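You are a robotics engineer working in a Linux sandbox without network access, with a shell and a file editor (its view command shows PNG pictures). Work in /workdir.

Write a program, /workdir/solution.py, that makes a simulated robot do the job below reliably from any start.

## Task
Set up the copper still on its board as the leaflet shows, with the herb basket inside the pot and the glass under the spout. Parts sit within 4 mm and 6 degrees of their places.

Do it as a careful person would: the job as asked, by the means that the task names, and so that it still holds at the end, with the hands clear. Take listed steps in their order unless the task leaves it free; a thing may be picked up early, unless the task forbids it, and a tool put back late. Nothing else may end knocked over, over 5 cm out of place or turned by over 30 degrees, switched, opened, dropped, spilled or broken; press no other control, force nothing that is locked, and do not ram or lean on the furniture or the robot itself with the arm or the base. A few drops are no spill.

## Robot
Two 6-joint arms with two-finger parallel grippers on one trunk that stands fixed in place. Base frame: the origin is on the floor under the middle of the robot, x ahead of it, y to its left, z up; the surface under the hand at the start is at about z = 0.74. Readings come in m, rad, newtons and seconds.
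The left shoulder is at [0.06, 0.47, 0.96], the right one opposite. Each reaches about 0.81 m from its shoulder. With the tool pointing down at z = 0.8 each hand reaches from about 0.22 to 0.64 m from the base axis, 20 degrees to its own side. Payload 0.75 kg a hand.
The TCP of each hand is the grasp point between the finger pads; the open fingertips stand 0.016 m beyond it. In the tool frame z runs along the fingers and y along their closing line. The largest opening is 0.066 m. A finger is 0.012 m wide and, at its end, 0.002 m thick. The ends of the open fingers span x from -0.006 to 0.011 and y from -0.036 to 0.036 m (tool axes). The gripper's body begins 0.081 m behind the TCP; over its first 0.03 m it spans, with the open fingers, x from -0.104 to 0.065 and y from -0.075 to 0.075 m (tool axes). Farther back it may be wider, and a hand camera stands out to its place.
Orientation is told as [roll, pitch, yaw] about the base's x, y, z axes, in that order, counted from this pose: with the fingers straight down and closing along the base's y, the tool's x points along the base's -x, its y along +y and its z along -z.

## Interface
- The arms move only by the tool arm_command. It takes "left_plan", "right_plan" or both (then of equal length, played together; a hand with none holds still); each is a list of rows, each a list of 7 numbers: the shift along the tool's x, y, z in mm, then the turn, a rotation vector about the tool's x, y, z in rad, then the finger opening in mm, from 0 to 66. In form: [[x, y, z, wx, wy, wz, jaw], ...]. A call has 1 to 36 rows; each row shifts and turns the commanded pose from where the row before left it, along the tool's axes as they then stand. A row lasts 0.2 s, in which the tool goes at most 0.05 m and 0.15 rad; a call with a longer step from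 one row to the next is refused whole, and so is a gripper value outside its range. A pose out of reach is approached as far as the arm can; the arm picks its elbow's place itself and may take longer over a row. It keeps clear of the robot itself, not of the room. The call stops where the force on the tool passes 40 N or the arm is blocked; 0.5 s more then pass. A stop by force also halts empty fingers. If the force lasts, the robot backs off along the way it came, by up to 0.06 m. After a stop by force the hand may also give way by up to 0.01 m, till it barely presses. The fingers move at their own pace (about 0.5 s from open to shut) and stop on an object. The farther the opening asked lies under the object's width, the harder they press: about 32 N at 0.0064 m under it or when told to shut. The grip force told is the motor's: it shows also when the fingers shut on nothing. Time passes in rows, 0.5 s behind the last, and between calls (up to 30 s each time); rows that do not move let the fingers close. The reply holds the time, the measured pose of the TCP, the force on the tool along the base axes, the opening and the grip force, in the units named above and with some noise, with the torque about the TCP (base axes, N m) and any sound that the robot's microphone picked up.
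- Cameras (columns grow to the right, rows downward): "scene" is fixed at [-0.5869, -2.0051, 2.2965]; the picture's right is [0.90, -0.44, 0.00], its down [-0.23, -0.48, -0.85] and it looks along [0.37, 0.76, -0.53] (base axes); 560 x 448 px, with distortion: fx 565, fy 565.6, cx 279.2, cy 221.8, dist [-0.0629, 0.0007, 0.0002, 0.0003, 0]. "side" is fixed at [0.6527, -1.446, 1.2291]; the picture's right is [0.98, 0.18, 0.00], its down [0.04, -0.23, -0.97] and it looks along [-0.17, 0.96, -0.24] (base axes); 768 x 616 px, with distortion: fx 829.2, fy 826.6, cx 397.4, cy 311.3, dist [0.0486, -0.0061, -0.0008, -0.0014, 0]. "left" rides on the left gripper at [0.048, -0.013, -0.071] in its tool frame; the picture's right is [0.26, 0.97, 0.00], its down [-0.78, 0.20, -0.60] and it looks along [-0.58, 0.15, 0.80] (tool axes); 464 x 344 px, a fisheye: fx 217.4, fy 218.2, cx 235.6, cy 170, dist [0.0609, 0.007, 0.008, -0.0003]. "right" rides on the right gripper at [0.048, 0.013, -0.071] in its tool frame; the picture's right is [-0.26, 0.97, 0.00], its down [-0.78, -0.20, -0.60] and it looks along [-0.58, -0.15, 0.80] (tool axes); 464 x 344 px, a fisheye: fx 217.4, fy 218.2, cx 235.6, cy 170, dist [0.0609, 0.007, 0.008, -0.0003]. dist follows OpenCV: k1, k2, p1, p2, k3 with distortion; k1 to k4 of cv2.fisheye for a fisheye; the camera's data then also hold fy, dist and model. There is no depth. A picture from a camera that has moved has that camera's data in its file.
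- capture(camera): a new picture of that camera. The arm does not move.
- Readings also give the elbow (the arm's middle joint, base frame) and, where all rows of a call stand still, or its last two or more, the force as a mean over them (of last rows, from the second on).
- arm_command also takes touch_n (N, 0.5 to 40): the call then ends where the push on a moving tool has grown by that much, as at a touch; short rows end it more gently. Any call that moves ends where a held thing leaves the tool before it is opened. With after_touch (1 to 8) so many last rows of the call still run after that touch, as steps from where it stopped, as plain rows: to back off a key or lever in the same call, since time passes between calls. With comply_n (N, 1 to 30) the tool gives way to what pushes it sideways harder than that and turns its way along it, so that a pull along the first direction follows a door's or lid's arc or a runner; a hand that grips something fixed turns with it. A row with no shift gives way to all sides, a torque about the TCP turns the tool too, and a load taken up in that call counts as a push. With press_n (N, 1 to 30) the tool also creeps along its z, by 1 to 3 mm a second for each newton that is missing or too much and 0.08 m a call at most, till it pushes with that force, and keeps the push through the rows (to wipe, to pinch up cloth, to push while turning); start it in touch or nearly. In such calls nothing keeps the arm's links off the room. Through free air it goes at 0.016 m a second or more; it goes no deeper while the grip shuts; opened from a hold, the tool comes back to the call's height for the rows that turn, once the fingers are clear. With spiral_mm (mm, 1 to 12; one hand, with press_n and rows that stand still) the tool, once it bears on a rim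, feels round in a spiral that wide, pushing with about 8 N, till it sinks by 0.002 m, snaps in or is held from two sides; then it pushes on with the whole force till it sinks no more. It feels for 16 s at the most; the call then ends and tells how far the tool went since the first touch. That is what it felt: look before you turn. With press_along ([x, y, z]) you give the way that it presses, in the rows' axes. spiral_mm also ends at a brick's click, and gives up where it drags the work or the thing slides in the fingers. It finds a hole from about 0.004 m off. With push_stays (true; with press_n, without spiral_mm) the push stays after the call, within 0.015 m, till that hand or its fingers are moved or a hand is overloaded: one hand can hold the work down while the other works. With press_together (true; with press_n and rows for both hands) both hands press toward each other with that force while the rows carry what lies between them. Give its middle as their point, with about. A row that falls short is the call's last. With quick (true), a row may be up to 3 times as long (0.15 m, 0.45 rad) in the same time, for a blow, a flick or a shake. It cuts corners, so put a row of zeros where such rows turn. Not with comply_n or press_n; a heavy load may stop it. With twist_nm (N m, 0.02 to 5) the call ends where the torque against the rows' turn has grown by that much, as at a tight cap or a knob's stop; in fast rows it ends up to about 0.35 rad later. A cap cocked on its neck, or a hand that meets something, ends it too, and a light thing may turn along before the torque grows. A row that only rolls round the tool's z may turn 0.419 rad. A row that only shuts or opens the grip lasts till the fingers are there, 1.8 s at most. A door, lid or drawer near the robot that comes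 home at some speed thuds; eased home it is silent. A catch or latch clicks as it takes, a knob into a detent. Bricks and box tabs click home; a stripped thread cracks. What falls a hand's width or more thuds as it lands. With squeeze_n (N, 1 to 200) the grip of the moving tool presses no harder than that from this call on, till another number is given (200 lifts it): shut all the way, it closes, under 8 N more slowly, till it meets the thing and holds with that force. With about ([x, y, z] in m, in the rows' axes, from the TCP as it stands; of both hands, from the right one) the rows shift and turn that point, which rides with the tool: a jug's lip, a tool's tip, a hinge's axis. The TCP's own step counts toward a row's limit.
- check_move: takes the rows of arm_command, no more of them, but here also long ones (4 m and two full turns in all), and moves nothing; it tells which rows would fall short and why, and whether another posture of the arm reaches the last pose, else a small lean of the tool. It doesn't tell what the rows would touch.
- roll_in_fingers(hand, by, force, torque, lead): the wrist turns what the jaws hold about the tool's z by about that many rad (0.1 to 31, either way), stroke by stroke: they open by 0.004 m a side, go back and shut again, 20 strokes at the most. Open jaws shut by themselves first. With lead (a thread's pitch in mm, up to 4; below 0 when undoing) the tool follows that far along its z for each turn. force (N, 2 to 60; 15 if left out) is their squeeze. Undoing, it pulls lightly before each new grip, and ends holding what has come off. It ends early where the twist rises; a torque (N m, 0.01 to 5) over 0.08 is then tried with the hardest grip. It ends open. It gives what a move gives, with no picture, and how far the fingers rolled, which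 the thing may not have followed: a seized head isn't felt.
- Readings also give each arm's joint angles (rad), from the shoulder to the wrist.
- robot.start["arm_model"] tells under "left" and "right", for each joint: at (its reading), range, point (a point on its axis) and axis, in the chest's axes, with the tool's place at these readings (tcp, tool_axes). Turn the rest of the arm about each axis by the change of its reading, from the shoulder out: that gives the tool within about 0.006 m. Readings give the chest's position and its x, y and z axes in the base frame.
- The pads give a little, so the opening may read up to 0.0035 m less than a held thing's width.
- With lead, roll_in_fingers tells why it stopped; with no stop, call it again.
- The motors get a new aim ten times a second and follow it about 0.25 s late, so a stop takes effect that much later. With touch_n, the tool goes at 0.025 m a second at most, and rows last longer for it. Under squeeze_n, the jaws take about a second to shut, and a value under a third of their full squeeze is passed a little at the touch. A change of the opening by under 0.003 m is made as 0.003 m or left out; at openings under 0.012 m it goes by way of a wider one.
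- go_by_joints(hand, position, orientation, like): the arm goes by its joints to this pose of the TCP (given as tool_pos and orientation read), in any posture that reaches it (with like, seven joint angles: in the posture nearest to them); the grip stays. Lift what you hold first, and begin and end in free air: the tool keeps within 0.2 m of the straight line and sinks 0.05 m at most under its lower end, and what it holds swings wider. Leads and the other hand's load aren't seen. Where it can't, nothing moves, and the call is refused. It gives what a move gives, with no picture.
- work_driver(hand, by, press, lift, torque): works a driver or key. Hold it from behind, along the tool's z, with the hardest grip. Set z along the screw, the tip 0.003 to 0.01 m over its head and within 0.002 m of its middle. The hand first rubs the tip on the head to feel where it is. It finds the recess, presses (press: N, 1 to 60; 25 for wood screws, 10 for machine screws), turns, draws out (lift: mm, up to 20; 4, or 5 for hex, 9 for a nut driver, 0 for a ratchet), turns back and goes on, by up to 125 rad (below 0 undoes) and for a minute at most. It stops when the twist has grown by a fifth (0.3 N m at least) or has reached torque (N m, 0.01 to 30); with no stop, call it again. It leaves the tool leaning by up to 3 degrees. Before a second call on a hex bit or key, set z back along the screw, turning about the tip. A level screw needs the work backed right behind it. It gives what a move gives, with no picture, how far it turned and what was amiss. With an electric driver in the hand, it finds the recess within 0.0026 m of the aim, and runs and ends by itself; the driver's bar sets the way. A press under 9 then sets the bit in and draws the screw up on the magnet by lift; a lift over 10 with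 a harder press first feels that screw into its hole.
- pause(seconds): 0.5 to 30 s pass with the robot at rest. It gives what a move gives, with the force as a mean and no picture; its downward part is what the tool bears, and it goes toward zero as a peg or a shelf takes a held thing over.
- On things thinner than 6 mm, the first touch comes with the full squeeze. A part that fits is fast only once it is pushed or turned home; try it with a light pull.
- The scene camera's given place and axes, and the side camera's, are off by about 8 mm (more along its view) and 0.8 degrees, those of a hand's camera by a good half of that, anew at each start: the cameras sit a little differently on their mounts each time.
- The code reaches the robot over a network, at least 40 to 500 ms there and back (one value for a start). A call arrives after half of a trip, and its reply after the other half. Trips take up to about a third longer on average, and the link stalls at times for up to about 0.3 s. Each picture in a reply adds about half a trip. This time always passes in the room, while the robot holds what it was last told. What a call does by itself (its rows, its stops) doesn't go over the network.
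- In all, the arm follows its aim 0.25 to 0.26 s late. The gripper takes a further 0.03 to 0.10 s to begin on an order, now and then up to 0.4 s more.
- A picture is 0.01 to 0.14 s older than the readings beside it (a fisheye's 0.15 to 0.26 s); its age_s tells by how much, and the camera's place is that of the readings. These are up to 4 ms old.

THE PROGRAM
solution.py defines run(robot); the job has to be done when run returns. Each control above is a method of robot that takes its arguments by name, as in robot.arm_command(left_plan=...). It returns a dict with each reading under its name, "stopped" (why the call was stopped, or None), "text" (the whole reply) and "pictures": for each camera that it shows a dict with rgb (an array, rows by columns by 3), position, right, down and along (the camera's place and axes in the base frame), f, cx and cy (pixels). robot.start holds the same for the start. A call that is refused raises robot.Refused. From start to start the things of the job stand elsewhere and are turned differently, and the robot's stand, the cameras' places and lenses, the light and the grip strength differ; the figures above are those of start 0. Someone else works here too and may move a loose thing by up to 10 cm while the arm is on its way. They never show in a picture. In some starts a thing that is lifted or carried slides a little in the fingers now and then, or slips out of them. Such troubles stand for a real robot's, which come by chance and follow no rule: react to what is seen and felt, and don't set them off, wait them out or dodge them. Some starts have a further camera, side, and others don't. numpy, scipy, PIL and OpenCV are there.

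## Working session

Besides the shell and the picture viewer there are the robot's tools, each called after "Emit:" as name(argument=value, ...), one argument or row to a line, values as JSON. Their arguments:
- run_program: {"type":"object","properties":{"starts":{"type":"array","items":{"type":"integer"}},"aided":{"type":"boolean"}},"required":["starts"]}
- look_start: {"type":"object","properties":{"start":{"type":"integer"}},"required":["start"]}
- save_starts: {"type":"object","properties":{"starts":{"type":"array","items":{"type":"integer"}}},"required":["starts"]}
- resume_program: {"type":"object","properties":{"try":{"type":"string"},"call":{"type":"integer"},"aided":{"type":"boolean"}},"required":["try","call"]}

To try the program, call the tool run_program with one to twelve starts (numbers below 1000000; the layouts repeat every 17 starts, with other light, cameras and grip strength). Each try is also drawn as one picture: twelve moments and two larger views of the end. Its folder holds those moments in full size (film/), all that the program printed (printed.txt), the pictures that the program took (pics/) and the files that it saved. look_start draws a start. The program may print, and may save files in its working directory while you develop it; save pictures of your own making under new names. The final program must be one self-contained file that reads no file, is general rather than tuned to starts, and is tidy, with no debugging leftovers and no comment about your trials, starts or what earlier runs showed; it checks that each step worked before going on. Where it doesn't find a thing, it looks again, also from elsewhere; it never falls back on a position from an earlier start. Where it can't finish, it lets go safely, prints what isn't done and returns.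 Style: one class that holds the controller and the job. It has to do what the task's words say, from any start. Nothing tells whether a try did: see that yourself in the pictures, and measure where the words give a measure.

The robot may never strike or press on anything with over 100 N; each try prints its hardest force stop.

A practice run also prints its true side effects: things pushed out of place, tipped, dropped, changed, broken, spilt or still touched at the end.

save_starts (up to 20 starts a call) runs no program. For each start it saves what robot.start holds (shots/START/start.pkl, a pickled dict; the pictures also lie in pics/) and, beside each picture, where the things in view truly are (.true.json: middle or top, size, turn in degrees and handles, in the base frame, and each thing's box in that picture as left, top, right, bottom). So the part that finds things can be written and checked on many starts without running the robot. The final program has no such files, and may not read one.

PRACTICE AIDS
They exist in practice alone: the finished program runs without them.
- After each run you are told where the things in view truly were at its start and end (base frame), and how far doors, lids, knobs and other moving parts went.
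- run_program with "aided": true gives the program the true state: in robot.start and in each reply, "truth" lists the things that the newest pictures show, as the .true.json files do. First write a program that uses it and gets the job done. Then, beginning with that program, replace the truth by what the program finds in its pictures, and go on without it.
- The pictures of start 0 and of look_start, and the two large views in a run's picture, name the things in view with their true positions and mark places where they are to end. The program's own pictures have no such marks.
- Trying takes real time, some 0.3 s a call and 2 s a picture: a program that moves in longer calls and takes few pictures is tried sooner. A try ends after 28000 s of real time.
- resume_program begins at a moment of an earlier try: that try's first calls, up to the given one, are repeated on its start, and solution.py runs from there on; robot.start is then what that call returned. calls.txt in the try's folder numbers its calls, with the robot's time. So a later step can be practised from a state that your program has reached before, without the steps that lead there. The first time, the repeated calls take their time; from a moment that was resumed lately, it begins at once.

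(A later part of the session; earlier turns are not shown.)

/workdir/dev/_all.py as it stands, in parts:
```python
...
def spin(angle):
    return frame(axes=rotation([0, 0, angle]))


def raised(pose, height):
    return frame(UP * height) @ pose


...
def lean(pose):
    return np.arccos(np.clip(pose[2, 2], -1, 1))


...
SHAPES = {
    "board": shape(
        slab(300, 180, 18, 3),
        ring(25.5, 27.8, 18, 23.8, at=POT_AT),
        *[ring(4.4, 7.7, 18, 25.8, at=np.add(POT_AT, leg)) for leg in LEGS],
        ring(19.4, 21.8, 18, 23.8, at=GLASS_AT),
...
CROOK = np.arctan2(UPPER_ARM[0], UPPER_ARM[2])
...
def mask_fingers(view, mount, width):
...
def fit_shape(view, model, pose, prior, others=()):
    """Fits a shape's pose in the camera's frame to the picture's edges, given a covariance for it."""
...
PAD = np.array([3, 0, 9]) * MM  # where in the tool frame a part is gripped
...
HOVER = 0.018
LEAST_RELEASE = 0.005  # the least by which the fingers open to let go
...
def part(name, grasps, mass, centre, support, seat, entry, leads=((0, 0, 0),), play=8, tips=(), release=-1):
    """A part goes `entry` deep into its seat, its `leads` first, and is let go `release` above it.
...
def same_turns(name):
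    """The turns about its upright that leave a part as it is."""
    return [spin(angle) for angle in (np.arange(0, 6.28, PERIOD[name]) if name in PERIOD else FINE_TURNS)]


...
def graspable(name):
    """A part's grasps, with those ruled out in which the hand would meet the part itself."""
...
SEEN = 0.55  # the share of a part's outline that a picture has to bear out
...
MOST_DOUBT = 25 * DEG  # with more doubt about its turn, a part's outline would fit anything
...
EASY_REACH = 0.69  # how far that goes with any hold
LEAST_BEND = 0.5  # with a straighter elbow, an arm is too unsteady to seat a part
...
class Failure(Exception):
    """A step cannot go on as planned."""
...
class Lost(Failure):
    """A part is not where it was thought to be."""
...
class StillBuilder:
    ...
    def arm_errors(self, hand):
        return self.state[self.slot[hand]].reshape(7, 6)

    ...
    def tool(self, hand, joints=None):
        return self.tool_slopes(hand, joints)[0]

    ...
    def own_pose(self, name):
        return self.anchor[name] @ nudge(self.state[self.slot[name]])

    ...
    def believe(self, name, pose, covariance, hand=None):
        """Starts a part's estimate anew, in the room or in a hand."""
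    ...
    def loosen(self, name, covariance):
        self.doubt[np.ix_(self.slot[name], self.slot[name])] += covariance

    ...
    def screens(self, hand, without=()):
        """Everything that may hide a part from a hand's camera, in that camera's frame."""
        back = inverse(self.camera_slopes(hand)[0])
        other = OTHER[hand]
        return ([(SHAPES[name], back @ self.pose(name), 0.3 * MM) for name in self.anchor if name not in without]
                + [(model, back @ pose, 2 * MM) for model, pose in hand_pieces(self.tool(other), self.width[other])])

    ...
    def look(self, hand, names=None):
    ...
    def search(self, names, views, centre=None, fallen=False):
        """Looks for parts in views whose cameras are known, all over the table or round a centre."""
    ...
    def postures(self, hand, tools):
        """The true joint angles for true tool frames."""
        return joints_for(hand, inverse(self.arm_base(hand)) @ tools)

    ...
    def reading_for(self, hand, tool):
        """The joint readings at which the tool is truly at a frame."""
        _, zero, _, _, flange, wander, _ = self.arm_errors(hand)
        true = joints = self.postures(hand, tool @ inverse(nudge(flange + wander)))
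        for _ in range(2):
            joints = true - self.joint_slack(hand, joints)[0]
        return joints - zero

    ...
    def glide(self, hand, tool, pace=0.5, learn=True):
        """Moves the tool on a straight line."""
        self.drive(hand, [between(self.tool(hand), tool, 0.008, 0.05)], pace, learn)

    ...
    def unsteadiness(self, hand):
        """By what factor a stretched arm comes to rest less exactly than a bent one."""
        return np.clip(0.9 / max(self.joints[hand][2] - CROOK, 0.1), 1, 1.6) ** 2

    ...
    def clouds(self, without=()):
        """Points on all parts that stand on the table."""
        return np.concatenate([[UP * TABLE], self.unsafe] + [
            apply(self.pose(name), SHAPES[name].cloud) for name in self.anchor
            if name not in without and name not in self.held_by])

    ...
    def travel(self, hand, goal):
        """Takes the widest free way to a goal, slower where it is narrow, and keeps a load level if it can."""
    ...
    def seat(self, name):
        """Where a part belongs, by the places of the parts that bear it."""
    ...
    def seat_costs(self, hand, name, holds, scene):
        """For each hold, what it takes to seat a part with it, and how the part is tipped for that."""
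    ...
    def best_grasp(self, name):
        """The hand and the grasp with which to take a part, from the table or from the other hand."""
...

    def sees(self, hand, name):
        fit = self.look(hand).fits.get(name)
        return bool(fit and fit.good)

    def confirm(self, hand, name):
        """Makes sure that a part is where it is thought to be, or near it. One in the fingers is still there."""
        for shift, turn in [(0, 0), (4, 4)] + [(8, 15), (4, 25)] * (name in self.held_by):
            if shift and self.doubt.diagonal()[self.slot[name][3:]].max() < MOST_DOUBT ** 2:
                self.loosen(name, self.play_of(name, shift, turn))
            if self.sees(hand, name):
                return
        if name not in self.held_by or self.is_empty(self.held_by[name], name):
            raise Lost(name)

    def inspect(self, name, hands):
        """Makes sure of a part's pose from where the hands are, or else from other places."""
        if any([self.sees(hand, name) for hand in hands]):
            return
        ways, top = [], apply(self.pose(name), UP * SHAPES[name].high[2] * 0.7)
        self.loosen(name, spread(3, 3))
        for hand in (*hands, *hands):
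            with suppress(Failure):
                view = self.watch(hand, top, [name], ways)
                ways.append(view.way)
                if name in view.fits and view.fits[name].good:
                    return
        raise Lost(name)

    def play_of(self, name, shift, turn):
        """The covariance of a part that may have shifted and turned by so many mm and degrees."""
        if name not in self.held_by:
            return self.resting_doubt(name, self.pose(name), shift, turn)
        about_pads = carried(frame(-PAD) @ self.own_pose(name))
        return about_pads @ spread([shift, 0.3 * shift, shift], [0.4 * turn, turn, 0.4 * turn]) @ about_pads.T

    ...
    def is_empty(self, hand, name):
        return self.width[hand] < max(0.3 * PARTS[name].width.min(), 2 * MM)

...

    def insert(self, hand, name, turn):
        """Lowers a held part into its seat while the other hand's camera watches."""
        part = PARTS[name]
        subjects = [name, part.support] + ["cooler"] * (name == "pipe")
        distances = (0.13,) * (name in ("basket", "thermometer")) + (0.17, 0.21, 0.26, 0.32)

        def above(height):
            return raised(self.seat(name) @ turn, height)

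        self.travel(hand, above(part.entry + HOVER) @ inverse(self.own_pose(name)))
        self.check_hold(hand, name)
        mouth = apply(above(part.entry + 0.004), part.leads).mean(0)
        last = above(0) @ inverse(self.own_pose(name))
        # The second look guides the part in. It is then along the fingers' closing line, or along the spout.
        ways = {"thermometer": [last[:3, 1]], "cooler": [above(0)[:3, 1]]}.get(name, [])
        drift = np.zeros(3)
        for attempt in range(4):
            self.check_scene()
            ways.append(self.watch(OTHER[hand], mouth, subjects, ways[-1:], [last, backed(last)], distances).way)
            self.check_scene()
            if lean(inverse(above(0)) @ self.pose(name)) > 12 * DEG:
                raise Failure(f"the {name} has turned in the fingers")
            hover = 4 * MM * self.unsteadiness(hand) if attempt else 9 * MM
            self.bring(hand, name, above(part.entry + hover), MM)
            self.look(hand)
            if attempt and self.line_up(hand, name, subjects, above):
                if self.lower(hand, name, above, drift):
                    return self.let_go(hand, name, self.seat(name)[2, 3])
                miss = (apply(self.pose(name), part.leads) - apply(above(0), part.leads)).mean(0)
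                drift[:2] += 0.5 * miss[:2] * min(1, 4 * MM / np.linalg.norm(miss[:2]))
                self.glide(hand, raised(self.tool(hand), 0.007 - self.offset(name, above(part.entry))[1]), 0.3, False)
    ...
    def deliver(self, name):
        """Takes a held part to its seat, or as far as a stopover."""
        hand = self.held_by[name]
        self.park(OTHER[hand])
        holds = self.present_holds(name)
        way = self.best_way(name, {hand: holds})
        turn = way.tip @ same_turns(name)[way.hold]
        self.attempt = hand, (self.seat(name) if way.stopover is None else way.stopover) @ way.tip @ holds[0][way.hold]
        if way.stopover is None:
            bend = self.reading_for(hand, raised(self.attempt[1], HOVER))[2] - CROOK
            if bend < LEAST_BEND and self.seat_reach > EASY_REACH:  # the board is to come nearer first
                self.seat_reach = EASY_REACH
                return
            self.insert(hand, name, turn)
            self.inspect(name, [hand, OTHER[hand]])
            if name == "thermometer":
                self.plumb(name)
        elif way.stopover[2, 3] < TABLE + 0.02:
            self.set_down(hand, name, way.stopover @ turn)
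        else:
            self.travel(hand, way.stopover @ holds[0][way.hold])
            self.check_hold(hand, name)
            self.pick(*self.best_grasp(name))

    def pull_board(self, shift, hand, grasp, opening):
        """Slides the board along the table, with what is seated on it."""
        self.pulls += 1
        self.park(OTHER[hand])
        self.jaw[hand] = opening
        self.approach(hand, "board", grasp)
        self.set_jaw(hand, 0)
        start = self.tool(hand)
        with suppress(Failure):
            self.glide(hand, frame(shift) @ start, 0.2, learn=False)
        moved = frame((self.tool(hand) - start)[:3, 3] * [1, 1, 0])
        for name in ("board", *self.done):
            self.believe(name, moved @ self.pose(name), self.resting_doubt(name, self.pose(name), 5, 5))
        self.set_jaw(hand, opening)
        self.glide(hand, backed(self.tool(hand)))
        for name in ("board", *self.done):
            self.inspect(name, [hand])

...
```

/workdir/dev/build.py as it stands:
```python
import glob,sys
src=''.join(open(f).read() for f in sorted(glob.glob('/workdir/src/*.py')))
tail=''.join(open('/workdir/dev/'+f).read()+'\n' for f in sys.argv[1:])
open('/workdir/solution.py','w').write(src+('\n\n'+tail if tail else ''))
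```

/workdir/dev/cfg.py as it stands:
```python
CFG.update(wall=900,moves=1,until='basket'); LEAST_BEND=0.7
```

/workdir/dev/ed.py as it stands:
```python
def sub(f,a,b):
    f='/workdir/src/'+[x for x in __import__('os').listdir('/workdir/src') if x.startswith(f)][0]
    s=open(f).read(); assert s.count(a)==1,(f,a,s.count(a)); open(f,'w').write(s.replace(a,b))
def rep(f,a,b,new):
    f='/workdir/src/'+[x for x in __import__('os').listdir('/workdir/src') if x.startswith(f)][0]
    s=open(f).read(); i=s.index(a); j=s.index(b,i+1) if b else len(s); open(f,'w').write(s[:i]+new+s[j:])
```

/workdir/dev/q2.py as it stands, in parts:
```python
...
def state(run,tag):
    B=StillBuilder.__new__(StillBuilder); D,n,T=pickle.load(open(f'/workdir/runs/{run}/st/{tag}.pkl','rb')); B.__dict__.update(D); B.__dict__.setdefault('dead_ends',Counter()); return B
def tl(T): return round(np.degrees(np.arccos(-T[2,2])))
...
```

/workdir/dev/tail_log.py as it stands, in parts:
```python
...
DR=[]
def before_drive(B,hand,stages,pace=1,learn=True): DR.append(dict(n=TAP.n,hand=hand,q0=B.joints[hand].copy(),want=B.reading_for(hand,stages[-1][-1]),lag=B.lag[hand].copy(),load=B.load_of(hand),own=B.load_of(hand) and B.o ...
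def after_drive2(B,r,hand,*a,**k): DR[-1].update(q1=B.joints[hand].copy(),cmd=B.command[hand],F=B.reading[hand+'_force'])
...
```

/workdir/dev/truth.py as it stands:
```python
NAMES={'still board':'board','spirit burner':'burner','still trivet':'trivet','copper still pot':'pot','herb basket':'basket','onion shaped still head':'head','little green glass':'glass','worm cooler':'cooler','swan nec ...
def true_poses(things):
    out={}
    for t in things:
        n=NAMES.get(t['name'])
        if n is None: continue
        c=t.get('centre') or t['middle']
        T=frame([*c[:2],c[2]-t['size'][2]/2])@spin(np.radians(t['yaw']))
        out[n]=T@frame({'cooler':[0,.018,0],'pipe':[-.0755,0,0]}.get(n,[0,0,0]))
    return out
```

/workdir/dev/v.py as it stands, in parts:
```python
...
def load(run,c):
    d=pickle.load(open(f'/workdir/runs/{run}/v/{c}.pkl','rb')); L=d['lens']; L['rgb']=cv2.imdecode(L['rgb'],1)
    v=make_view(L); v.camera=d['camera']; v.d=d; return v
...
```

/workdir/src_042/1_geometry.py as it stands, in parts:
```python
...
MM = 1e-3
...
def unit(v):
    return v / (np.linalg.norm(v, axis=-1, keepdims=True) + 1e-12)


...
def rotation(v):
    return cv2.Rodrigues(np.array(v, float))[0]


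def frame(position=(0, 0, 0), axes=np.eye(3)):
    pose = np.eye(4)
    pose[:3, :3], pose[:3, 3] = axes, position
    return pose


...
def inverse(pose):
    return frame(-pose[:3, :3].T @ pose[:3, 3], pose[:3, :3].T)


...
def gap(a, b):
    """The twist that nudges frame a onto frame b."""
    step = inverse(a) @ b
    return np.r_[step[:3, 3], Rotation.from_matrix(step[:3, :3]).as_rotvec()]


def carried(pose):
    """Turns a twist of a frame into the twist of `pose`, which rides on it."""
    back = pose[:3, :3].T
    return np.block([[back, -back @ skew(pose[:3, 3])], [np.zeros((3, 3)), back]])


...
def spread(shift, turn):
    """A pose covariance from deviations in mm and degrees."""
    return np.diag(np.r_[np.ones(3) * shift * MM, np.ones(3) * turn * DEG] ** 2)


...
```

```bash
cd /workdir/dev; export OMP_NUM_THREADS=1 OPENBLAS_NUM_THREADS=1; cat > e39.py <<'E'
from ed import *
rep('6e','    def confirm(','    def inspect(','''    def find_in_fingers(self, hand, name):
        """Looks for a held part that has slid or swung, starting from many turns about the pads."""
        view, holder, fits = self.look(hand, []), self.held_by[name], []
        pads, before = inverse(view.camera) @ self.tool(holder) @ frame(PAD), self.own_pose(name)
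        for turn in product(np.radians([-18, 0, 18]), repeat=3):
            start = frame(axes=rotation(turn)) @ frame(-PAD) @ before
            doubt = carried(start) @ spread(4, 7) @ carried(start).T
            fits.append(fit_shape(view, SHAPES[name], pads @ start, doubt, self.screens(hand, [name])))
        best = max((fit for fit in fits if fit and fit.count > 60), key=lambda fit: fit.support, default=None)
        if best and best.support > SEEN + 0.12:
            poses = [frame(PAD) @ inverse(pads) @ best.pose @ turn for turn in same_turns(name)]
            self.believe(name, min(poses, key=lambda pose: np.linalg.norm(gap(before, pose)[3:])), spread(1, 1), holder)

    def confirm(self, hand, name):
        """Makes sure that a part is where it is thought to be, or near it. One in the fingers is still there."""
        for shift, turn in [(0, 0), (4, 4)] + [(8, 15), (4, 25)] * (name in self.held_by):
            if shift and self.doubt.diagonal()[self.slot[name][3:]].max() < MOST_DOUBT ** 2:
                self.loosen(name, self.play_of(name, shift, turn))
            if turn == 15:
                self.find_in_fingers(hand, name)
            if self.sees(hand, name):
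                return
        if name not in self.held_by or self.is_empty(self.held_by[name], name):
            raise Lost(name)

''')
sub('6e','''            self.glide(hand, frame(shift) @ start, 0.2, learn=False)''','''            self.glide(hand, frame(shift + 6 * MM * unit(shift)) @ start, 0.2, learn=False)  # the soft arm falls short''')
E
python e39.py; sed -n 1,80p ../src/1_geometry.py; grep -n "def follow_spout" -A25 ../src/6b*; awk 'length>120' ../src/*
```

```text
"""Sets up the copper still on its board, in the order of the leaflet.

The hand cameras are matched against outline models of the parts. One Kalman
filter holds the errors of both arms and the poses of all parts. One hand
carries a part while the other hand's camera watches it go into its seat.
"""
from collections import Counter
from contextlib import suppress
from itertools import product
from types import SimpleNamespace

import cv2
import numpy as np
from scipy.interpolate import CubicSpline
from scipy.linalg import block_diag
from scipy.sparse.csgraph import dijkstra
from scipy.spatial import ConvexHull, cKDTree
from scipy.spatial.transform import Rotation

MM = 1e-3
DEG = np.pi / 180
UP = np.array([0.0, 0.0, 1.0])
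TABLE = 0.74


# ---------------------------------------------------------------- frames

def unit(v):
    return v / (np.linalg.norm(v, axis=-1, keepdims=True) + 1e-12)


def skew(v):
    return np.array([[0, -v[2], v[1]], [v[2], 0, -v[0]], [-v[1], v[0], 0]])


def rotation(v):
    return cv2.Rodrigues(np.array(v, float))[0]


def frame(position=(0, 0, 0), axes=np.eye(3)):
    pose = np.eye(4)
    pose[:3, :3], pose[:3, 3] = axes, position
    return pose


def spin(angle):
    return frame(axes=rotation([0, 0, angle]))


def raised(pose, height):
    return frame(UP * height) @ pose


def inverse(pose):
    return frame(-pose[:3, :3].T @ pose[:3, 3], pose[:3, :3].T)


def apply(pose, points):
    return points @ pose[:3, :3].T + pose[:3, 3]


def nudge(twist):
    """The frame reached by a shift and a rotation vector."""
    return frame(twist[:3], rotation(twist[3:]))


def gap(a, b):
    """The twist that nudges frame a onto frame b."""
    step = inverse(a) @ b
    return np.r_[step[:3, 3], Rotation.from_matrix(step[:3, :3]).as_rotvec()]


def carried(pose):
    """Turns a twist of a frame into the twist of `pose`, which rides on it."""
    back = pose[:3, :3].T
    return np.block([[back, -back @ skew(pose[:3, 3])], [np.zeros((3, 3)), back]])


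def heading(pose):
    return np.arctan2(pose[1, 0] - pose[0, 1], pose[0, 0] + pose[1, 1])
73:    def follow_spout(self, view):
74-        """The cooler may spin in the fingers, which only its spout shows."""
75-        pose = self.pose("cooler")
76-        found, clarity = self.best_turn("cooler", pose, [view], 2.5 * DEG, 36 * DEG, lead=6)
77-        if clarity > 4.5:
78-            self.anchor["cooler"] = self.own_pose("cooler") @ inverse(pose) @ found
79-            self.state[self.slot["cooler"]] = 0
80-            self.loosen("cooler", spread(0, [0, 0, 1.5]))
81-
82-    def resting_doubt(self, name, pose, shift, turn):
83-        """The covariance of a part at rest, given deviations in mm and degrees along the table."""
84-        loose = 2.0 if lean(pose) > 4 * DEG else 0.8 if name == "pipe" else 0.1
85-        turn = turn if name in PERIOD or loose > 1 else 0.01
86-        about_middle = carried(frame(-apply(pose, middle_of(name))) @ pose)
87-        return about_middle @ spread([shift, shift, loose], [loose, loose, turn]) @ about_middle.T
88-
89-    def slid_places(self, name, poses, views, shifts=NEARBY):
90-        """The places round some poses, level with them, at which a part's outline lies best on edges."""
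91-        steps, turns = np.arange(-40, 41, 4) * MM, np.arange(-8, 9, 2) * DEG if name in PERIOD else [0]
92-        moves = np.array([[(x, y, 0), (0, 0, turn)] for x in steps for y in steps for turn in turns])
93-        places = []
94-        for pose, shift in product(poses, shifts):
95-            start, scores, twists = frame(shift) @ pose, np.zeros(len(moves)), (moves @ pose[:3, :3]).reshape(-1, 6)
96-            for view, others in zip(*self.best_views(name, start, views, 4)):
97-                local = inverse(view.camera) @ start
98-                points, normals = visible_edges(view, SHAPES[name], local, others, 6.0)
```

```bash
cd /workdir/dev; export OMP_NUM_THREADS=1 OPENBLAS_NUM_THREADS=1; cat > e40.py <<'E'
from ed import *
rep('6e','    def sees(','    def inspect(','''    def sees(self, hand, name, shift=0, turn=0):
        """Whether a new picture bears out a part, which may have shifted and turned by so many mm and degrees."""
        if shift and self.doubt.diagonal()[self.slot[name][3:]].max() < MOST_DOUBT ** 2:
            self.loosen(name, self.play_of(name, shift, turn))
        fit = self.look(hand).fits.get(name)
        return bool(fit and fit.good)

    def find_in_fingers(self, hand, name):
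        """Looks for a held part that has slid or swung, starting from many turns about the pads."""
        view, holder, fits = self.look(hand, []), self.held_by[name], []
        pads, before = inverse(view.camera) @ self.tool(holder) @ frame(PAD), self.own_pose(name)
        for turn in product(np.radians([-18, 0, 18]), repeat=3):
            start = frame(axes=rotation(turn)) @ frame(-PAD) @ before
            doubt = carried(start) @ spread(4, 7) @ carried(start).T
            fits.append(fit_shape(view, SHAPES[name], pads @ start, doubt, self.screens(hand, [name])))
        best = max((fit for fit in fits if fit and fit.count > 60), key=lambda fit: fit.support, default=None)
        if best and best.support > SEEN + 0.12:
            pose = frame(PAD) @ inverse(pads) @ best.pose
            if name not in ("trivet", "pipe"):  # the outlines of the others do not show their spin
                pose = pose @ spin(-gap(before, pose)[5])
            self.believe(name, pose, spread(1, 1), holder)

    def confirm(self, hand, name):
        """Makes sure that a part is where it is thought to be, or near it. One in the fingers is still there."""
        if self.sees(hand, name) or self.sees(hand, name, 4, 4):
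            return
        if name not in self.held_by:
            raise Lost(name)
        self.find_in_fingers(hand, name)
        seen = any(self.sees(hand, name, *play) for play in ((0, 0), (8, 15), (4, 25)))
        if not seen and self.is_empty(self.held_by[name], name):
            raise Lost(name)

''')
E
python e40.py; cat > g5.py <<'E'
from q2 import *
import os
def offline(run,tag,c):
    B=state(run,tag); v=load(run,c); d=v.d; n=d['active']; h=d['hand']
    B.joints=dict(d['joints']); B.width=d['width']; B.held_by={}
    B.look=lambda hand,names=None:(mask_fingers(v,d['mount'],d['width'][h]),v)[1]
    B.tool=lambda hand,j=None:d['tools'][hand]; B.screens=lambda *a:[]
    B.believe(n,inverse(d['tools'][h])@d['poses'][n],spread(1,1),h); before=B.own_pose(n)
    B.find_in_fingers(h,n); g=gap(before,B.own_pose(n))
    return n,g,np.degrees(lean(d['tools'][h]@B.own_pose(n))),d['truth'].get(n,[{}])[0].get('tilt')
for run,c in (('049_start226',130),('049_start226',207),('027_start108',177)):
    n,g,l,t=offline(run,'burner',c); print(run,c,n,(g[:3]*1e3).round(1),np.degrees(g[3:]).round(1),round(l),t)
# views with a right estimate
import re
R=np.random.default_rng(0)
for run in ('038_start209','038_start212','038_start217','036_start213','038_start222'):
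    seen=set(); hand=None
    for l in open(f'/workdir/runs/{run}/log.txt'):
        m=re.search(r'INSERT (\w)\w+ (\w+)',l)
        if m: hand,name=m[1],m[2]
        m=re.match(r'(\d+) t\d+  look (\w) .*grip',l)
        if m and hand==m[2] and name not in seen:
            seen.add(name); n,g,le,t=offline(run,'burner',int(m[1])); print(run,m[1],n,(g[:3]*1e3).round(1),np.degrees(g[3:]).round(1),round(le),t)
E
python g5.py;  awk 'length>120' ../src/*
```

```text
049_start226 130 trivet [-22.    2.6  -6. ] [ 1.4 17.3  0.1] 17 17
049_start226 207 trivet [-20.7   2.2  -5.9] [ 1.1 16.1  0.1] 16 16
027_start108 177 pot [ 10.1 -39.4   8.3] [-25.8  -6.2   0.4] 26 27
038_start209 60 burner [ 0.2  0.2 -0. ] [ 0.3 -0.5 -0. ] 1 0
038_start209 100 trivet [-0.  0.  0.] [-0.  0.  0.] 1 0
038_start209 154 pot [ 0.3 -0.1  0.2] [ 0.  -0.2  0. ] 0 1
038_start209 191 basket [-0.5  0.1 -0.1] [-0.  -0.1  0. ] 0 1
038_start209 279 head [ 0.  -0.3  0. ] [-0.4  0.1  0. ] 1 2
038_start209 317 glass [-0.  -0.1 -0. ] [-0.7  0.4 -0. ] 1 1
038_start209 362 cooler [ 0.   0.1 -0. ] [ 0. -0. -0.] 0 1
038_start209 441 pipe [ 2.  -0.8  0.1] [-0.2  0.1  0.1] 0 1
038_start209 506 thermometer [-0.1  0.1 -0.1] [-0.  -0.1  0. ] 0 1
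038_start212 60 burner [ 0.   0.1 -0.1] [ 0.   0.1 -0. ] 1 3
038_start212 100 trivet [-0.2  0.3 -0. ] [ 0.1  0.1 -0. ] 1 1
038_start212 138 pot [-0.  -0.1 -0. ] [-0.1  0.1 -0. ] 1 2
038_start212 174 basket [ 0.1 -0.1 -0.1] [ 0.  0. -0.] 1 0
038_start212 224 head [-0.1  0.2 -0.1] [ 0.2  0.  -0. ] 0 2
038_start212 269 glass [0. 0. 0.] [0. 0. 0.] 0 0
038_start212 337 cooler [-0.  0. -0.] [ 0.  0. -0.] 0 0
038_start212 384 pipe [ 0.1 -0.1  0.3] [0.1 0.4 0.1] 0 1
038_start212 430 thermometer [ 0.1 -0.1 -0.8] [-5.2 -1.4  0. ] 6 0
038_start217 60 burner [ 0.   0.4 -0.2] [ 0.8 -0.1 -0. ] 2 1
038_start217 109 trivet [-0.4 -0.3 -0.4] [-0.3  0.3  0.1] 1 1
038_start217 161 pot [-0.1  0.4 -0. ] [ 0.2  0.1 -0. ] 0 1
038_start217 195 basket [ 0.8 -0.5 -0.1] [-0.  -0.2 -0. ] 0 1
038_start217 262 head [-0.7  0.2  0.3] [-0.1  0.2  0. ] 0 0
038_start217 307 glass [ 0.3  0.3 -1.7] [ 0.2  0.3 -0. ] 1 1
038_start217 350 cooler [ 0.1 -0.  -0. ] [ 0.  -0.1  0. ] 0 0
036_start213 62 burner [-0.1 -0.1 -0. ] [-0.1  0.3 -0. ] 1 0
036_start213 98 trivet [ 0.   0.1 -0.1] [ 0.1 -0.   0.1] 0 1
036_start213 144 pot [-0.   0.  -0.1] [ 0.1  0.  -0. ] 1 1
036_start213 181 basket [-0.1  1.4  0.1] [0.4 0.4 0. ] 1 3
036_start213 236 head [-0.2 -0.1  0.1] [-0.3  0.4 -0. ] 0 3
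036_start213 286 glass [0. 0. 0.] [0. 0. 0.] 1 1
036_start213 343 cooler [-0.  -0.1  0. ] [-0.1  0.   0. ] 1 0
036_start213 405 pipe [ 0.8 -0.8 -0.1] [-0.2  0.  -0. ] 0 1
036_start213 455 thermometer [ 0.  -0.1 -0. ] [-0.7 -0.  -0. ] 2 1
038_start222 63 burner [0.1 0.2 0. ] [ 0.6 -0.1 -0. ] 1 0
038_start222 116 trivet [ 0.1 -0.3 -0.1] [-0.2 -0.1  0. ] 0 0
038_start222 165 pot [-0.1  0.1  0.1] [-0.  0.  0.] 0 1
038_start222 212 basket [-0.1 -0.2 -0. ] [-0.2  0.1 -0. ] 1 1
038_start222 260 head [ 0.1  0.  -0. ] [ 0.1  0.  -0. ] 1 1
038_start222 300 glass [0.  0.1 0. ] [-0.  -0.3 -0. ] 0 0
038_start222 341 cooler [-0.4 -0.1 -0.1] [-0.   0.3 -0. ] 0 0
038_start222 390 pipe [0.  0.3 0.1] [ 0.2  0.  -0. ] 1 1
038_start222 433 thermometer [ 0.1  1.8 -0.4] [ 0.6 -0.3  0. ] 1 0
```

```bash
cd /workdir/dev; python - <<'E'
from ed import *
sub('6e','self.believe(name, pose, spread(1, 1), holder)','self.believe(name, pose, spread(1.5, 3), holder)')
E
echo "CFG.update(wall=2400)" > cfg.py; cd ..; python dev/build.py tail_log.py; cp -r src src_050
```

```text
(no output)
```

Emit:
run_program(
  starts=[226,56,107,208,225,124],
  aided=true,
)

```text
start 226: the program ran to its end; ended at 313 s after 129 calls; force stops 1, the hardest at 40 N; side effects: hs trivet is still touched; picture: runs/050_start226/film.png
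truly, at the start (base frame, m): still board middle [0.546, 0.04, 0.798], turned 176.0 degrees; spirit burner middle [0.332, 0.143, 0.761], turned -32.0 degrees; still trivet middle [0.307, 0.375, 0.773], turned 33.0 degrees; copper still pot middle [0.545, 0.291, 0.792], turned -71.0 degrees; herb basket middle [0.699, 0.274, 0.772], turned -147.0 degrees; onion shaped still head middle [0.647, 0.506, 0.791], turned 121.0 degrees; little green glass middle [0.349, -0.112, 0.767], turned -49.0 degrees; worm cooler middle [0.402, -0.396, 0.788], turned -2.0 degrees; swan neck pipe middle [0.595, -0.296, 0.82], turned -66.0 degrees; dial thermometer middle [0.482, -0.321, 0.761], turned 4.0 degrees; thermometer holder middle [0.465, -0.185, 0.753], turned -90.0 degrees; pipe rest middle [0.597, -0.299, 0.791], turned -66.0 degrees
truly, at the end (base frame, m): still board middle [0.547, 0.039, 0.798], turned 176.0 degrees; spirit burner middle [0.624, 0.016, 0.779], turned 24.0 degrees; still trivet middle [0.622, 0.017, 0.802], turned 176.0 degrees; copper still pot middle [0.545, 0.291, 0.792], turned -71.0 degrees; herb basket middle [0.699, 0.274, 0.772], turned -147.0 degrees; onion shaped still head middle [0.647, 0.506, 0.791], turned 121.0 degrees; little green glass middle [0.349, -0.112, 0.767], turned -49.0 degrees; worm cooler middle [0.402, -0.396, 0.788], turned -2.0 degrees; swan neck pipe middle [0.595, -0.296, 0.82], turned -66.0 degrees; dial thermometer middle [0.482, -0.321, 0.761], turned 4.0 degrees; thermometer holder middle [0.465, -0.185, 0.753], turned -90.0 degrees; leaflet middle [0.85, -0.032, 0.873], turned -84.0 degrees; pipe rest middle [0.597, -0.299, 0.791], turned -66.0 degrees; yard rosemary jar lid middle [0.9, -0.33, 0.832], turned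 -90.0 degrees; yard rosemary jar middle [0.9, -0.33, 0.787], turned -90.0 degrees
^^^^^^^^^^^^^^^^^^^^^^^^^^^^^^^
  File "solution.py", line 2592, in g
    try: r=f(B,*a,**k)
           ~^^^^^^^^^^
  File "solution.py", line 2591, in g
    if before: before(B,*a,**k)
               ~~~~~~^^^^^^^^^^
TypeError: before_drive() takes from 3 to 5 positional arguments but 6 were given

home: 1 wall 493

start 56: the program ran to its end; ended at 296 s after 145 calls; force stops 1, the hardest at 40 N; side effects: hs trivet is still touched; picture: runs/050_start56/film.png
truly, at the start (base frame, m): still board middle [0.546, 0.04, 0.798], turned 176.0 degrees; spirit burner middle [0.332, 0.143, 0.761], turned -32.0 degrees; still trivet middle [0.307, 0.375, 0.773], turned 33.0 degrees; copper still pot middle [0.545, 0.291, 0.792], turned -71.0 degrees; herb basket middle [0.699, 0.274, 0.772], turned -147.0 degrees; onion shaped still head middle [0.647, 0.506, 0.791], turned 121.0 degrees; little green glass middle [0.349, -0.112, 0.767], turned -49.0 degrees; worm cooler middle [0.402, -0.396, 0.788], turned -2.0 degrees; swan neck pipe middle [0.595, -0.296, 0.82], turned -66.0 degrees; dial thermometer middle [0.482, -0.321, 0.761], turned 4.0 degrees; thermometer holder middle [0.465, -0.185, 0.753], turned -90.0 degrees; pipe rest middle [0.597, -0.299, 0.791], turned -66.0 degrees
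truly, at the end (base frame, m): still board middle [0.546, 0.04, 0.798], turned 176.0 degrees; spirit burner middle [0.624, 0.016, 0.779], turned 19.0 degrees; still trivet middle [0.62, 0.017, 0.803], turned 176.0 degrees; copper still pot middle [0.545, 0.291, 0.792], turned -71.0 degrees; herb basket middle [0.699, 0.274, 0.772], turned -147.0 degrees; onion shaped still head middle [0.647, 0.506, 0.791], turned 121.0 degrees; little green glass middle [0.349, -0.112, 0.767], turned -49.0 degrees; worm cooler middle [0.402, -0.396, 0.788], turned -2.0 degrees; swan neck pipe middle [0.595, -0.296, 0.82], turned -66.0 degrees; dial thermometer middle [0.482, -0.321, 0.761], turned 4.0 degrees; leaflet middle [0.85, -0.032, 0.873], turned -84.0 degrees; thermometer holder middle [0.465, -0.185, 0.753], turned -90.0 degrees; pipe rest middle [0.597, -0.299, 0.791], turned -66.0 degrees
^^^^^^^^^^^^^^^^^^^^^^^^^^^^^^^
  File "solution.py", line 2592, in g
    try: r=f(B,*a,**k)
           ~^^^^^^^^^^
  File "solution.py", line 2591, in g
    if before: before(B,*a,**k)
               ~~~~~~^^^^^^^^^^
TypeError: before_drive() takes from 3 to 5 positional arguments but 6 were given

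home: 1 wall 495

start 107: the program ran to its end; ended at 1457 s after 749 calls; force stops 0; side effects: none; picture: runs/050_start107/film.png
truly, at the start (base frame, m): still board middle [0.546, 0.04, 0.798], turned 176.0 degrees; spirit burner middle [0.332, 0.143, 0.761], turned -32.0 degrees; still trivet middle [0.307, 0.375, 0.773], turned 33.0 degrees; copper still pot middle [0.545, 0.291, 0.792], turned -71.0 degrees; herb basket middle [0.699, 0.274, 0.772], turned -147.0 degrees; onion shaped still head middle [0.647, 0.506, 0.791], turned 121.0 degrees; little green glass middle [0.349, -0.112, 0.767], turned -49.0 degrees; worm cooler middle [0.402, -0.396, 0.788], turned -2.0 degrees; swan neck pipe middle [0.595, -0.296, 0.82], turned -66.0 degrees; dial thermometer middle [0.482, -0.321, 0.761], turned 4.0 degrees; thermometer holder middle [0.465, -0.185, 0.753], turned -90.0 degrees; pipe rest middle [0.597, -0.299, 0.791], turned -66.0 degrees
truly, at the end (base frame, m): still board middle [0.546, 0.04, 0.798], turned 176.0 degrees; spirit burner middle [0.623, 0.015, 0.779], turned 24.0 degrees; still trivet middle [0.623, 0.015, 0.791], turned 176.0 degrees; copper still pot middle [0.624, 0.016, 0.868], turned -55.0 degrees; herb basket middle [0.625, 0.016, 0.914], turned -167.0 degrees; onion shaped still head middle [0.624, 0.016, 0.959], turned 135.0 degrees; little green glass middle [0.469, 0.101, 0.785], turned -42.0 degrees; worm cooler middle [0.465, 0.046, 0.888], turned 176.0 degrees; swan neck pipe middle [0.549, 0.022, 0.988], turned 175.0 degrees; dial thermometer middle [0.625, 0.016, 1.057], turned 0.0 degrees
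Trouble with the basket: the left arm was stopped: stopped in row 12 (left hand): the held thing left the tool; the commanded pose is now the measured one
Trouble with the cooler: the cooler is not where it was
Trouble with the pipe: the right arm was stopped: stopped in row 13 (right hand): the held thing left the tool; the commanded pose is now the measured one
Trouble with the pipe: no hand can bring the pipe to its place
The still is set up.
home: 9 wall 2051

start 208: the program ran to its end; ended at 406 s after 144 calls; force stops 1, the hardest at 40 N; side effects: hs trivet is still touched; picture: runs/050_start208/film.png
truly, at the start (base frame, m): still board middle [0.506, -0.005, 0.798], turned 164.0 degrees; spirit burner middle [0.582, 0.182, 0.761], turned 67.0 degrees; still trivet middle [0.539, 0.523, 0.773], turned 113.0 degrees; copper still pot middle [0.418, 0.26, 0.792], turned 13.0 degrees; herb basket middle [0.691, 0.379, 0.772], turned 70.0 degrees; onion shaped still head middle [0.584, 0.295, 0.791], turned -76.0 degrees; little green glass middle [0.29, -0.106, 0.767], turned -141.0 degrees; worm cooler middle [0.466, -0.344, 0.788], turned -91.0 degrees; swan neck pipe middle [0.621, -0.288, 0.82], turned -89.0 degrees; dial thermometer middle [0.499, -0.251, 0.761], turned 179.0 degrees; thermometer holder middle [0.465, -0.185, 0.753], turned -90.0 degrees
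truly, at the end (base frame, m): still board middle [0.506, -0.005, 0.798], turned 164.0 degrees; spirit burner middle [0.575, -0.043, 0.779], turned -35.0 degrees; still trivet middle [0.574, -0.041, 0.811], turned 48.0 degrees; copper still pot middle [0.418, 0.26, 0.792], turned 13.0 degrees; herb basket middle [0.691, 0.379, 0.772], turned 70.0 degrees; onion shaped still head middle [0.621, 0.251, 0.791], turned -75.0 degrees; little green glass middle [0.29, -0.106, 0.767], turned -141.0 degrees; worm cooler middle [0.466, -0.344, 0.788], turned -91.0 degrees; swan neck pipe middle [0.621, -0.288, 0.82], turned -89.0 degrees; dial thermometer middle [0.499, -0.251, 0.761], turned 179.0 degrees; leaflet middle [0.817, 0.053, 0.873], turned -91.0 degrees; thermometer holder middle [0.465, -0.185, 0.753], turned -90.0 degrees; pipe rest middle [0.621, -0.292, 0.791], turned -89.0 degrees
Trouble with the burner: the burner is not where it was
Trouble with the trivet: the left arm does not reach far enough with the trivet
^^^^^^^^^^^^^^^^^^^^^^^^^^^^^^^
  File "solution.py", line 2592, in g
    try: r=f(B,*a,**k)
           ~^^^^^^^^^^
  File "solution.py", line 2591, in g
    if before: before(B,*a,**k)
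               ~~~~~~^^^^^^^^^^
TypeError: before_drive() takes from 3 to 5 positional arguments but 6 were given

home: 1 wall 611

start 225: the program ran to its end; ended at 245 s after 106 calls; force stops 1, the hardest at 40 N; side effects: hs trivet is still touched; picture: runs/050_start225/film.png
truly, at the start (base frame, m): still board middle [0.506, -0.004, 0.798], turned 164.0 degrees; spirit burner middle [0.582, 0.183, 0.761], turned 67.0 degrees; still trivet middle [0.539, 0.523, 0.773], turned 113.0 degrees; copper still pot middle [0.417, 0.26, 0.792], turned 13.0 degrees; herb basket middle [0.691, 0.379, 0.772], turned 70.0 degrees; onion shaped still head middle [0.583, 0.296, 0.791], turned -76.0 degrees; little green glass middle [0.29, -0.106, 0.767], turned -141.0 degrees; worm cooler middle [0.466, -0.344, 0.788], turned -91.0 degrees; swan neck pipe middle [0.621, -0.287, 0.82], turned -89.0 degrees; dial thermometer middle [0.499, -0.251, 0.761], turned 179.0 degrees; thermometer holder middle [0.465, -0.185, 0.753], turned -90.0 degrees
truly, at the end (base frame, m): still board middle [0.506, -0.004, 0.798], turned 164.0 degrees; spirit burner middle [0.577, -0.043, 0.779], turned -23.0 degrees; still trivet middle [0.574, -0.04, 0.807], turned 45.0 degrees; copper still pot middle [0.417, 0.26, 0.792], turned 13.0 degrees; herb basket middle [0.691, 0.379, 0.772], turned 70.0 degrees; onion shaped still head middle [0.583, 0.296, 0.791], turned -76.0 degrees; little green glass middle [0.29, -0.106, 0.767], turned -141.0 degrees; worm cooler middle [0.466, -0.344, 0.788], turned -91.0 degrees; swan neck pipe middle [0.621, -0.287, 0.82], turned -89.0 degrees; dial thermometer middle [0.499, -0.251, 0.761], turned 179.0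 degrees; thermometer holder middle [0.465, -0.185, 0.753], turned -90.0 degrees; pipe rest middle [0.621, -0.292, 0.791], turned -89.0 degrees; leaflet middle [0.817, 0.053, 0.873], turned -91.0 degrees; yard rosemary jar lid middle [0.9, -0.33, 0.832], turned -90.0 degrees; yard rosemary jar middle [0.9, -0.33, 0.787], turned -90.0 degrees
^^^^^^^^^^^^^^^^^^^^^^^^^^^^^^^
  File "solution.py", line 2592, in g
    try: r=f(B,*a,**k)
           ~^^^^^^^^^^
  File "solution.py", line 2591, in g
    if before: before(B,*a,**k)
               ~~~~~~^^^^^^^^^^
TypeError: before_drive() takes from 3 to 5 positional arguments but 6 were given

home: 1 wall 443

start 124: the program ran to its end; ended at 269 s after 111 calls; force stops 1, the hardest at 40 N; side effects: hs trivet is still touched; picture: runs/050_start124/film.png
truly, at the start (base frame, m): still board middle [0.546, 0.04, 0.798], turned 176.0 degrees; spirit burner middle [0.332, 0.143, 0.761], turned -32.0 degrees; still trivet middle [0.306, 0.375, 0.773], turned 33.0 degrees; copper still pot middle [0.545, 0.291, 0.792], turned -71.0 degrees; herb basket middle [0.699, 0.274, 0.772], turned -146.0 degrees; onion shaped still head middle [0.646, 0.506, 0.791], turned 121.0 degrees; little green glass middle [0.349, -0.111, 0.767], turned -49.0 degrees; worm cooler middle [0.402, -0.396, 0.788], turned -2.0 degrees; swan neck pipe middle [0.595, -0.295, 0.82], turned -66.0 degrees; dial thermometer middle [0.483, -0.321, 0.761], turned 4.0 degrees; thermometer holder middle [0.465, -0.185, 0.753], turned -90.0 degrees; pipe rest middle [0.597, -0.299, 0.791], turned -66.0 degrees
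truly, at the end (base frame, m): still board middle [0.546, 0.04, 0.798], turned 176.0 degrees; spirit burner middle [0.623, 0.017, 0.779], turned 19.0 degrees; still trivet middle [0.622, 0.017, 0.807], turned 176.0 degrees; copper still pot middle [0.545, 0.291, 0.792], turned -71.0 degrees; herb basket middle [0.699, 0.274, 0.772], turned -146.0 degrees; onion shaped still head middle [0.646, 0.506, 0.791], turned 121.0 degrees; little green glass middle [0.349, -0.111, 0.767], turned -49.0 degrees; worm cooler middle [0.402, -0.396, 0.788], turned -2.0 degrees; swan neck pipe middle [0.595, -0.295, 0.82], turned -66.0 degrees; dial thermometer middle [0.483, -0.321, 0.761], turned 4.0 degrees; leaflet middle [0.85, -0.032, 0.873], turned -84.0 degrees; thermometer holder middle [0.465, -0.185, 0.753], turned -90.0 degrees; pipe rest middle [0.597, -0.299, 0.791], turned -66.0 degrees
^^^^^^^^^^^^^^^^^^^^^^^^^^^^^^^
  File "solution.py", line 2592, in g
    try: r=f(B,*a,**k)
           ~^^^^^^^^^^
  File "solution.py", line 2591, in g
    if before: before(B,*a,**k)
               ~~~~~~^^^^^^^^^^
TypeError: before_drive() takes from 3 to 5 positional arguments but 6 were given

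home: 1 wall 438
```

```bash
cd /workdir/dev; export OMP_NUM_THREADS=1 OPENBLAS_NUM_THREADS=1; sed -i 's/def before_drive(B,hand,stages,pace=1,learn=True)/def before_drive(B,hand,stages,pace=1,learn=True,tries=0)/' tail_log.py; cat > g6.py <<'E'
from q2 import *
import re
for run in ['050_start226','050_start56','050_start107','050_start208','050_start225','050_start124','036_start208','030_start106']:
    B=state(run,'trivet'); n='trivet'; part=graspable(n); h,_,i=B.best_grasp(n); scene=B.clouds([n]); S=B.seat(n)
    c,_=B.seat_costs(h,n,(part.frames,part.width+LEAST_RELEASE,np.where(part.kind==part.kind[i],part.cost,np.inf)),scene); j=c.argmin(); T=S@part.frames[j]
    nom=B.postures(h,T)[2]-CROOK; z=B.arm_errors(h)[1][2]
    B.believe(n,inverse(part.frames[j]),spread(1,1),h); rd=B.reading_for(h,T)[2]-CROOK; up=B.reading_for(h,raised(T,.026))[2]-CROOK
    dr=[d for d in pickle.load(open(f'/workdir/runs/{run}/st/drives.pkl','rb')) if d['load']==n]
    print(run,h,'tilt',tl(T),f'cost {c[j]:.2f} true {nom:.2f} zero {z:.2f} read {rd:.2f} up {up:.2f} |',' '.join(f"{d['want'][2]-CROOK:.2f}"+('' if 'q1' in d else '!') for d in dr[:16]))
E
python g6.py; awk '/===== trivet/{f=1} f' ../runs/050_start208/log.txt | cut -c1-170 | head -40
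```

```text
050_start226 left tilt 45 cost 3.00 true 0.63 zero 0.00 read 0.62 up 0.61 | 1.64 0.55 0.55 0.55!
050_start56 left tilt 45 cost 2.97 true 0.64 zero 0.00 read 0.63 up 0.62 | 1.64 0.61 0.60 0.60 0.60 0.60 0.60 0.60 0.59 0.59 0.59 0.59 0.59 0.59!
050_start107 left tilt 45 cost 3.06 true 0.63 zero 0.00 read 0.62 up 0.61 | 1.64 0.56 0.56 0.56 0.56 0.56 0.56 0.56 0.56 0.56 0.56
050_start208 left tilt 45 cost 3.26 true 0.64 zero -0.01 read 0.64 up 0.63 | 1.98 0.58 1.34!
050_start225 left tilt 45 cost 3.03 true 0.64 zero -0.01 read 0.64 up 0.63 | 1.98 0.61 0.54 0.54 0.54 0.54!
050_start124 left tilt 45 cost 2.85 true 0.64 zero 0.00 read 0.63 up 0.62 | 1.65 0.55 0.57 0.57 0.57!
036_start208 left tilt 45 cost 3.26 true 0.64 zero -0.01 read 0.64 up 0.63 | 1.98 0.58 0.59 0.59 0.59 0.58 0.58 0.58 0.58 0.56 0.56 0.56 0.56 0.56 0.56 0.56
030_start106 left tilt 45 cost 3.30 true 0.63 zero -0.01 read 0.64 up 0.63 | 1.30 1.30 1.30 1.30 1.05 0.68 0.70 0.70 0.71 0.71 0.72
118 t329 ===== trivet wall 506
118 t329 PICK left trivet tilt 45 at (-32.5 32.5 60.5) from (53.9 52.6 74.0) q (0.0 0.4 2.2 -1.8 0.5 2.4)
121 t355  look l triv87 bask90 lean 0.1 | true z740 tilt 0 d(0.2 2.5 -0.0)
123 t358  look l triv81 bask89 lean 0.1 | true z740 tilt 0 d(0.2 2.5 -0.0)
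125 t360  look l triv79 lean 0.0 | true z740 tilt 0 d(0.2 2.5 -0.0)
128 t363  look l triv81 lean 0.0 | true z740 tilt 0 d(0.2 2.5 -0.0)
129 t365   jaw l 0 -> 7.7 F 33.4
131 t367  look l triv81 | grip (-32.8 31.9 59.9) w7.7 lean 2.5 | true z757 tilt 2 d(1.8 1.6 0.7)
131 t367 INSERT left trivet
134 t381  look l boar69 triv?32 pipe94 burn?43 | grip (-32.8 31.9 59.9) w6.7 | seat (-1.9 -3.0 26.6) yaw -0.1 lean 0.4 | true z782 tilt 8 d(-7.7 1.5 2.5)
135 t381  look l boar71 triv82 rest86 pipe94 burn85 | grip (-31.0 33.3 61.3) w6.7 | seat (7.5 -4.5 23.8) yaw 3.5 lean 7.8 | true z782 tilt 8 d(1.7 -0.0 -0.2)
136 t389    drive r 1 err (-4.0 -2.2 -4.3) 0.9deg F(-3.4 -0.3 -3.4)
137 t389  look r boar91 rest93 pipe95 triv90 ther83 burn81 head90 | grip (-31.0 33.4 61.4) w6.7 | seat (8.5 -5.1 25.4) yaw 3.6 lean 8.0 | true z783 tilt 8 d(2.7 -0.5 0.3)
137 t389   watch az 37 dip 18 d 0.21
137 t389   FAIL in insert Failure('the left arm does not reach far enough with the trivet')
137 t389   FAIL in advance Failure('the left arm does not reach far enough with the trivet')
137 t389 RECOVER
138 t391   jaw l 0 -> 6.7 F 33.5
139 t392   jaw r 66 -> 66.0 F 0.0
141 t400 SET_DOWN left trivet
142 t405    !! stopped in row 3 (left hand): the force on the tool passed its limit at 40 N (the readings are from after the stop); the commanded pose is now the measured
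Traceback (most recent call last):
  File "solution.py", line 2656, in run
    try: B.build()
         ~~~~~~~^^
  File "solution.py", line 2549, in build
    self.assemble()
    ~~~~~~~~~~~~~^^
  File "solution.py", line 2662, in assemble_more
    _assemble(B); say('ALLDONE'); keep=PARTS['thermometer'].release
    ~~~~~~~~~^^^
  File "solution.py", line 2526, in assemble
    self.advance(name) if name else self.review()
    ~~~~~~~~~~~~^^^^^^
  File "solution.py", line 2592, in g
    try: r=f(B,*a,**k)
           ~^^^^^^^^^^
  File "solution.py", line 2477, in advance
    return self.deliver(name) if in_turn else self.put_away(self.held_by[name], name)
           ~~~~~~~~~~~~^^^^^^
```

```bash
cd /workdir/dev; cat > e41.py <<'E'
from ed import *
sub('6e','''            bend = self.reading_for(hand, raised(self.attempt[1], HOVER))[2] - CROOK
            if bend < LEAST_BEND and self.seat_reach > EASY_REACH:  # the board is to come nearer first
                self.seat_reach = EASY_REACH
                return
''','')
sub('6e','''    def insert(self''','''    def check_reach(self, hand, name, pose):
        """The first time that a seat would overstretch an arm, asks for the board to come nearer."""
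        bend = self.reading_for(hand, pose @ inverse(self.own_pose(name)))[2] - CROOK
        if bend < LEAST_BEND and self.seat_reach > EASY_REACH:
            self.seat_reach = EASY_REACH
            raise Failure(f"the {name}'s seat is too far for the {hand} arm")

    def insert(self''')
sub('6e','''        self.travel(hand, above(part.entry + HOVER) @''','''        self.check_reach(hand, name, above(part.entry))
        self.travel(hand, above(part.entry + HOVER) @''')
sub('6e','''            hover = 4 * MM * self.unsteadiness(hand) if''','''            self.check_reach(hand, name, above(part.entry))
            hover = 4 * MM * self.unsteadiness(hand) if''')
E
python e41.py; echo "CFG.update(wall=1200,until='pot',moves=1)" > cfg.py; cd ..; python dev/build.py tail_log.py; grep -v "look\|drive\|watch\|jaw" runs/050_start107/log.txt | awk '/===== pipe/{f=1} f' | cut -c1-200 | head -50
```

```text
452 t900 ===== pipe wall 1300
452 t900 PICK right pipe tilt 15 at (52.0 0.0 116.8) from (56.6 -22.3 75.2) q (0.3 0.7 1.1 0.3 1.2 -1.8)
466 t965    !! stopped in row 13 (right hand): the held thing left the tool; the commanded pose is now the measured one ['heard: thud', 'stopped in row 13 (right hand): the held thing left the tool; t
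468 t966   FAIL in advance Stopped('the right arm was stopped: stopped in row 13 (right hand): the held thing left the tool; the commanded pose is now the measured one')
468 t966 RECOVER
469 t968 LOSE pipe
472 t976 FIND_AGAIN pipe
478 t992 MEASURE pipe
480 t1011 LOSE pipe
480 t1011   FAIL in advance Failure('no hand can bring the pipe to its place')
480 t1011 RECOVER
484 t1030 FIND_AGAIN pipe
490 t1047 MEASURE pipe
492 t1065 PICK right pipe tilt 37 at (28.0 0.0 116.0) from (79.6 -15.5 76.4) q (0.4 1.2 0.7 0.5 0.8 -1.1)
513 t1102 INSERT right pipe
537 t1141 LOWER right pipe
546 t1148 LET_GO right pipe
549 t1152 INSPECT pipe
551 t1152 ===== thermometer wall 1639
551 t1152 PICK right thermometer tilt 8 at (0.0 0.0 36.5) from (48.3 -31.8 74.0) q (0.3 0.5 1.8 0.0 0.7 -0.1)
566 t1190 PICK left thermometer tilt 90 at (0.0 0.0 36.5) from (41.8 -10.9 93.0) q (1.2 0.8 1.4 -2.2 0.8 2.4)
584 t1222 INSERT left thermometer
610 t1267 LOWER left thermometer
619 t1273 LET_GO left thermometer
622 t1278 INSPECT thermometer
624 t1278 PRE lean 4.4 off 2.2
628 t1282 PLUMB lean 4.6 off 2.1 true 4 home False
628 t1282 PICK left thermometer tilt 94 at (0.0 0.0 36.5) from (62.7 1.9 103.7) q (0.6 0.7 1.1 2.2 0.6 -2.3)
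640 t1302 INSERT left thermometer
665 t1336 LOWER left thermometer
694 t1364 LOWER left thermometer
715 t1384 LOWER left thermometer
724 t1390 LET_GO left thermometer
727 t1395 INSPECT thermometer
729 t1395 PRE lean 0.8 off 0.3
733 t1400 PLUMB lean 0.3 off 0.4 true 0 home True
733 t1400 ===== review wall 2005
745 t1445 ALLDONE
749 t1457 END wall 2051 mem 342
```

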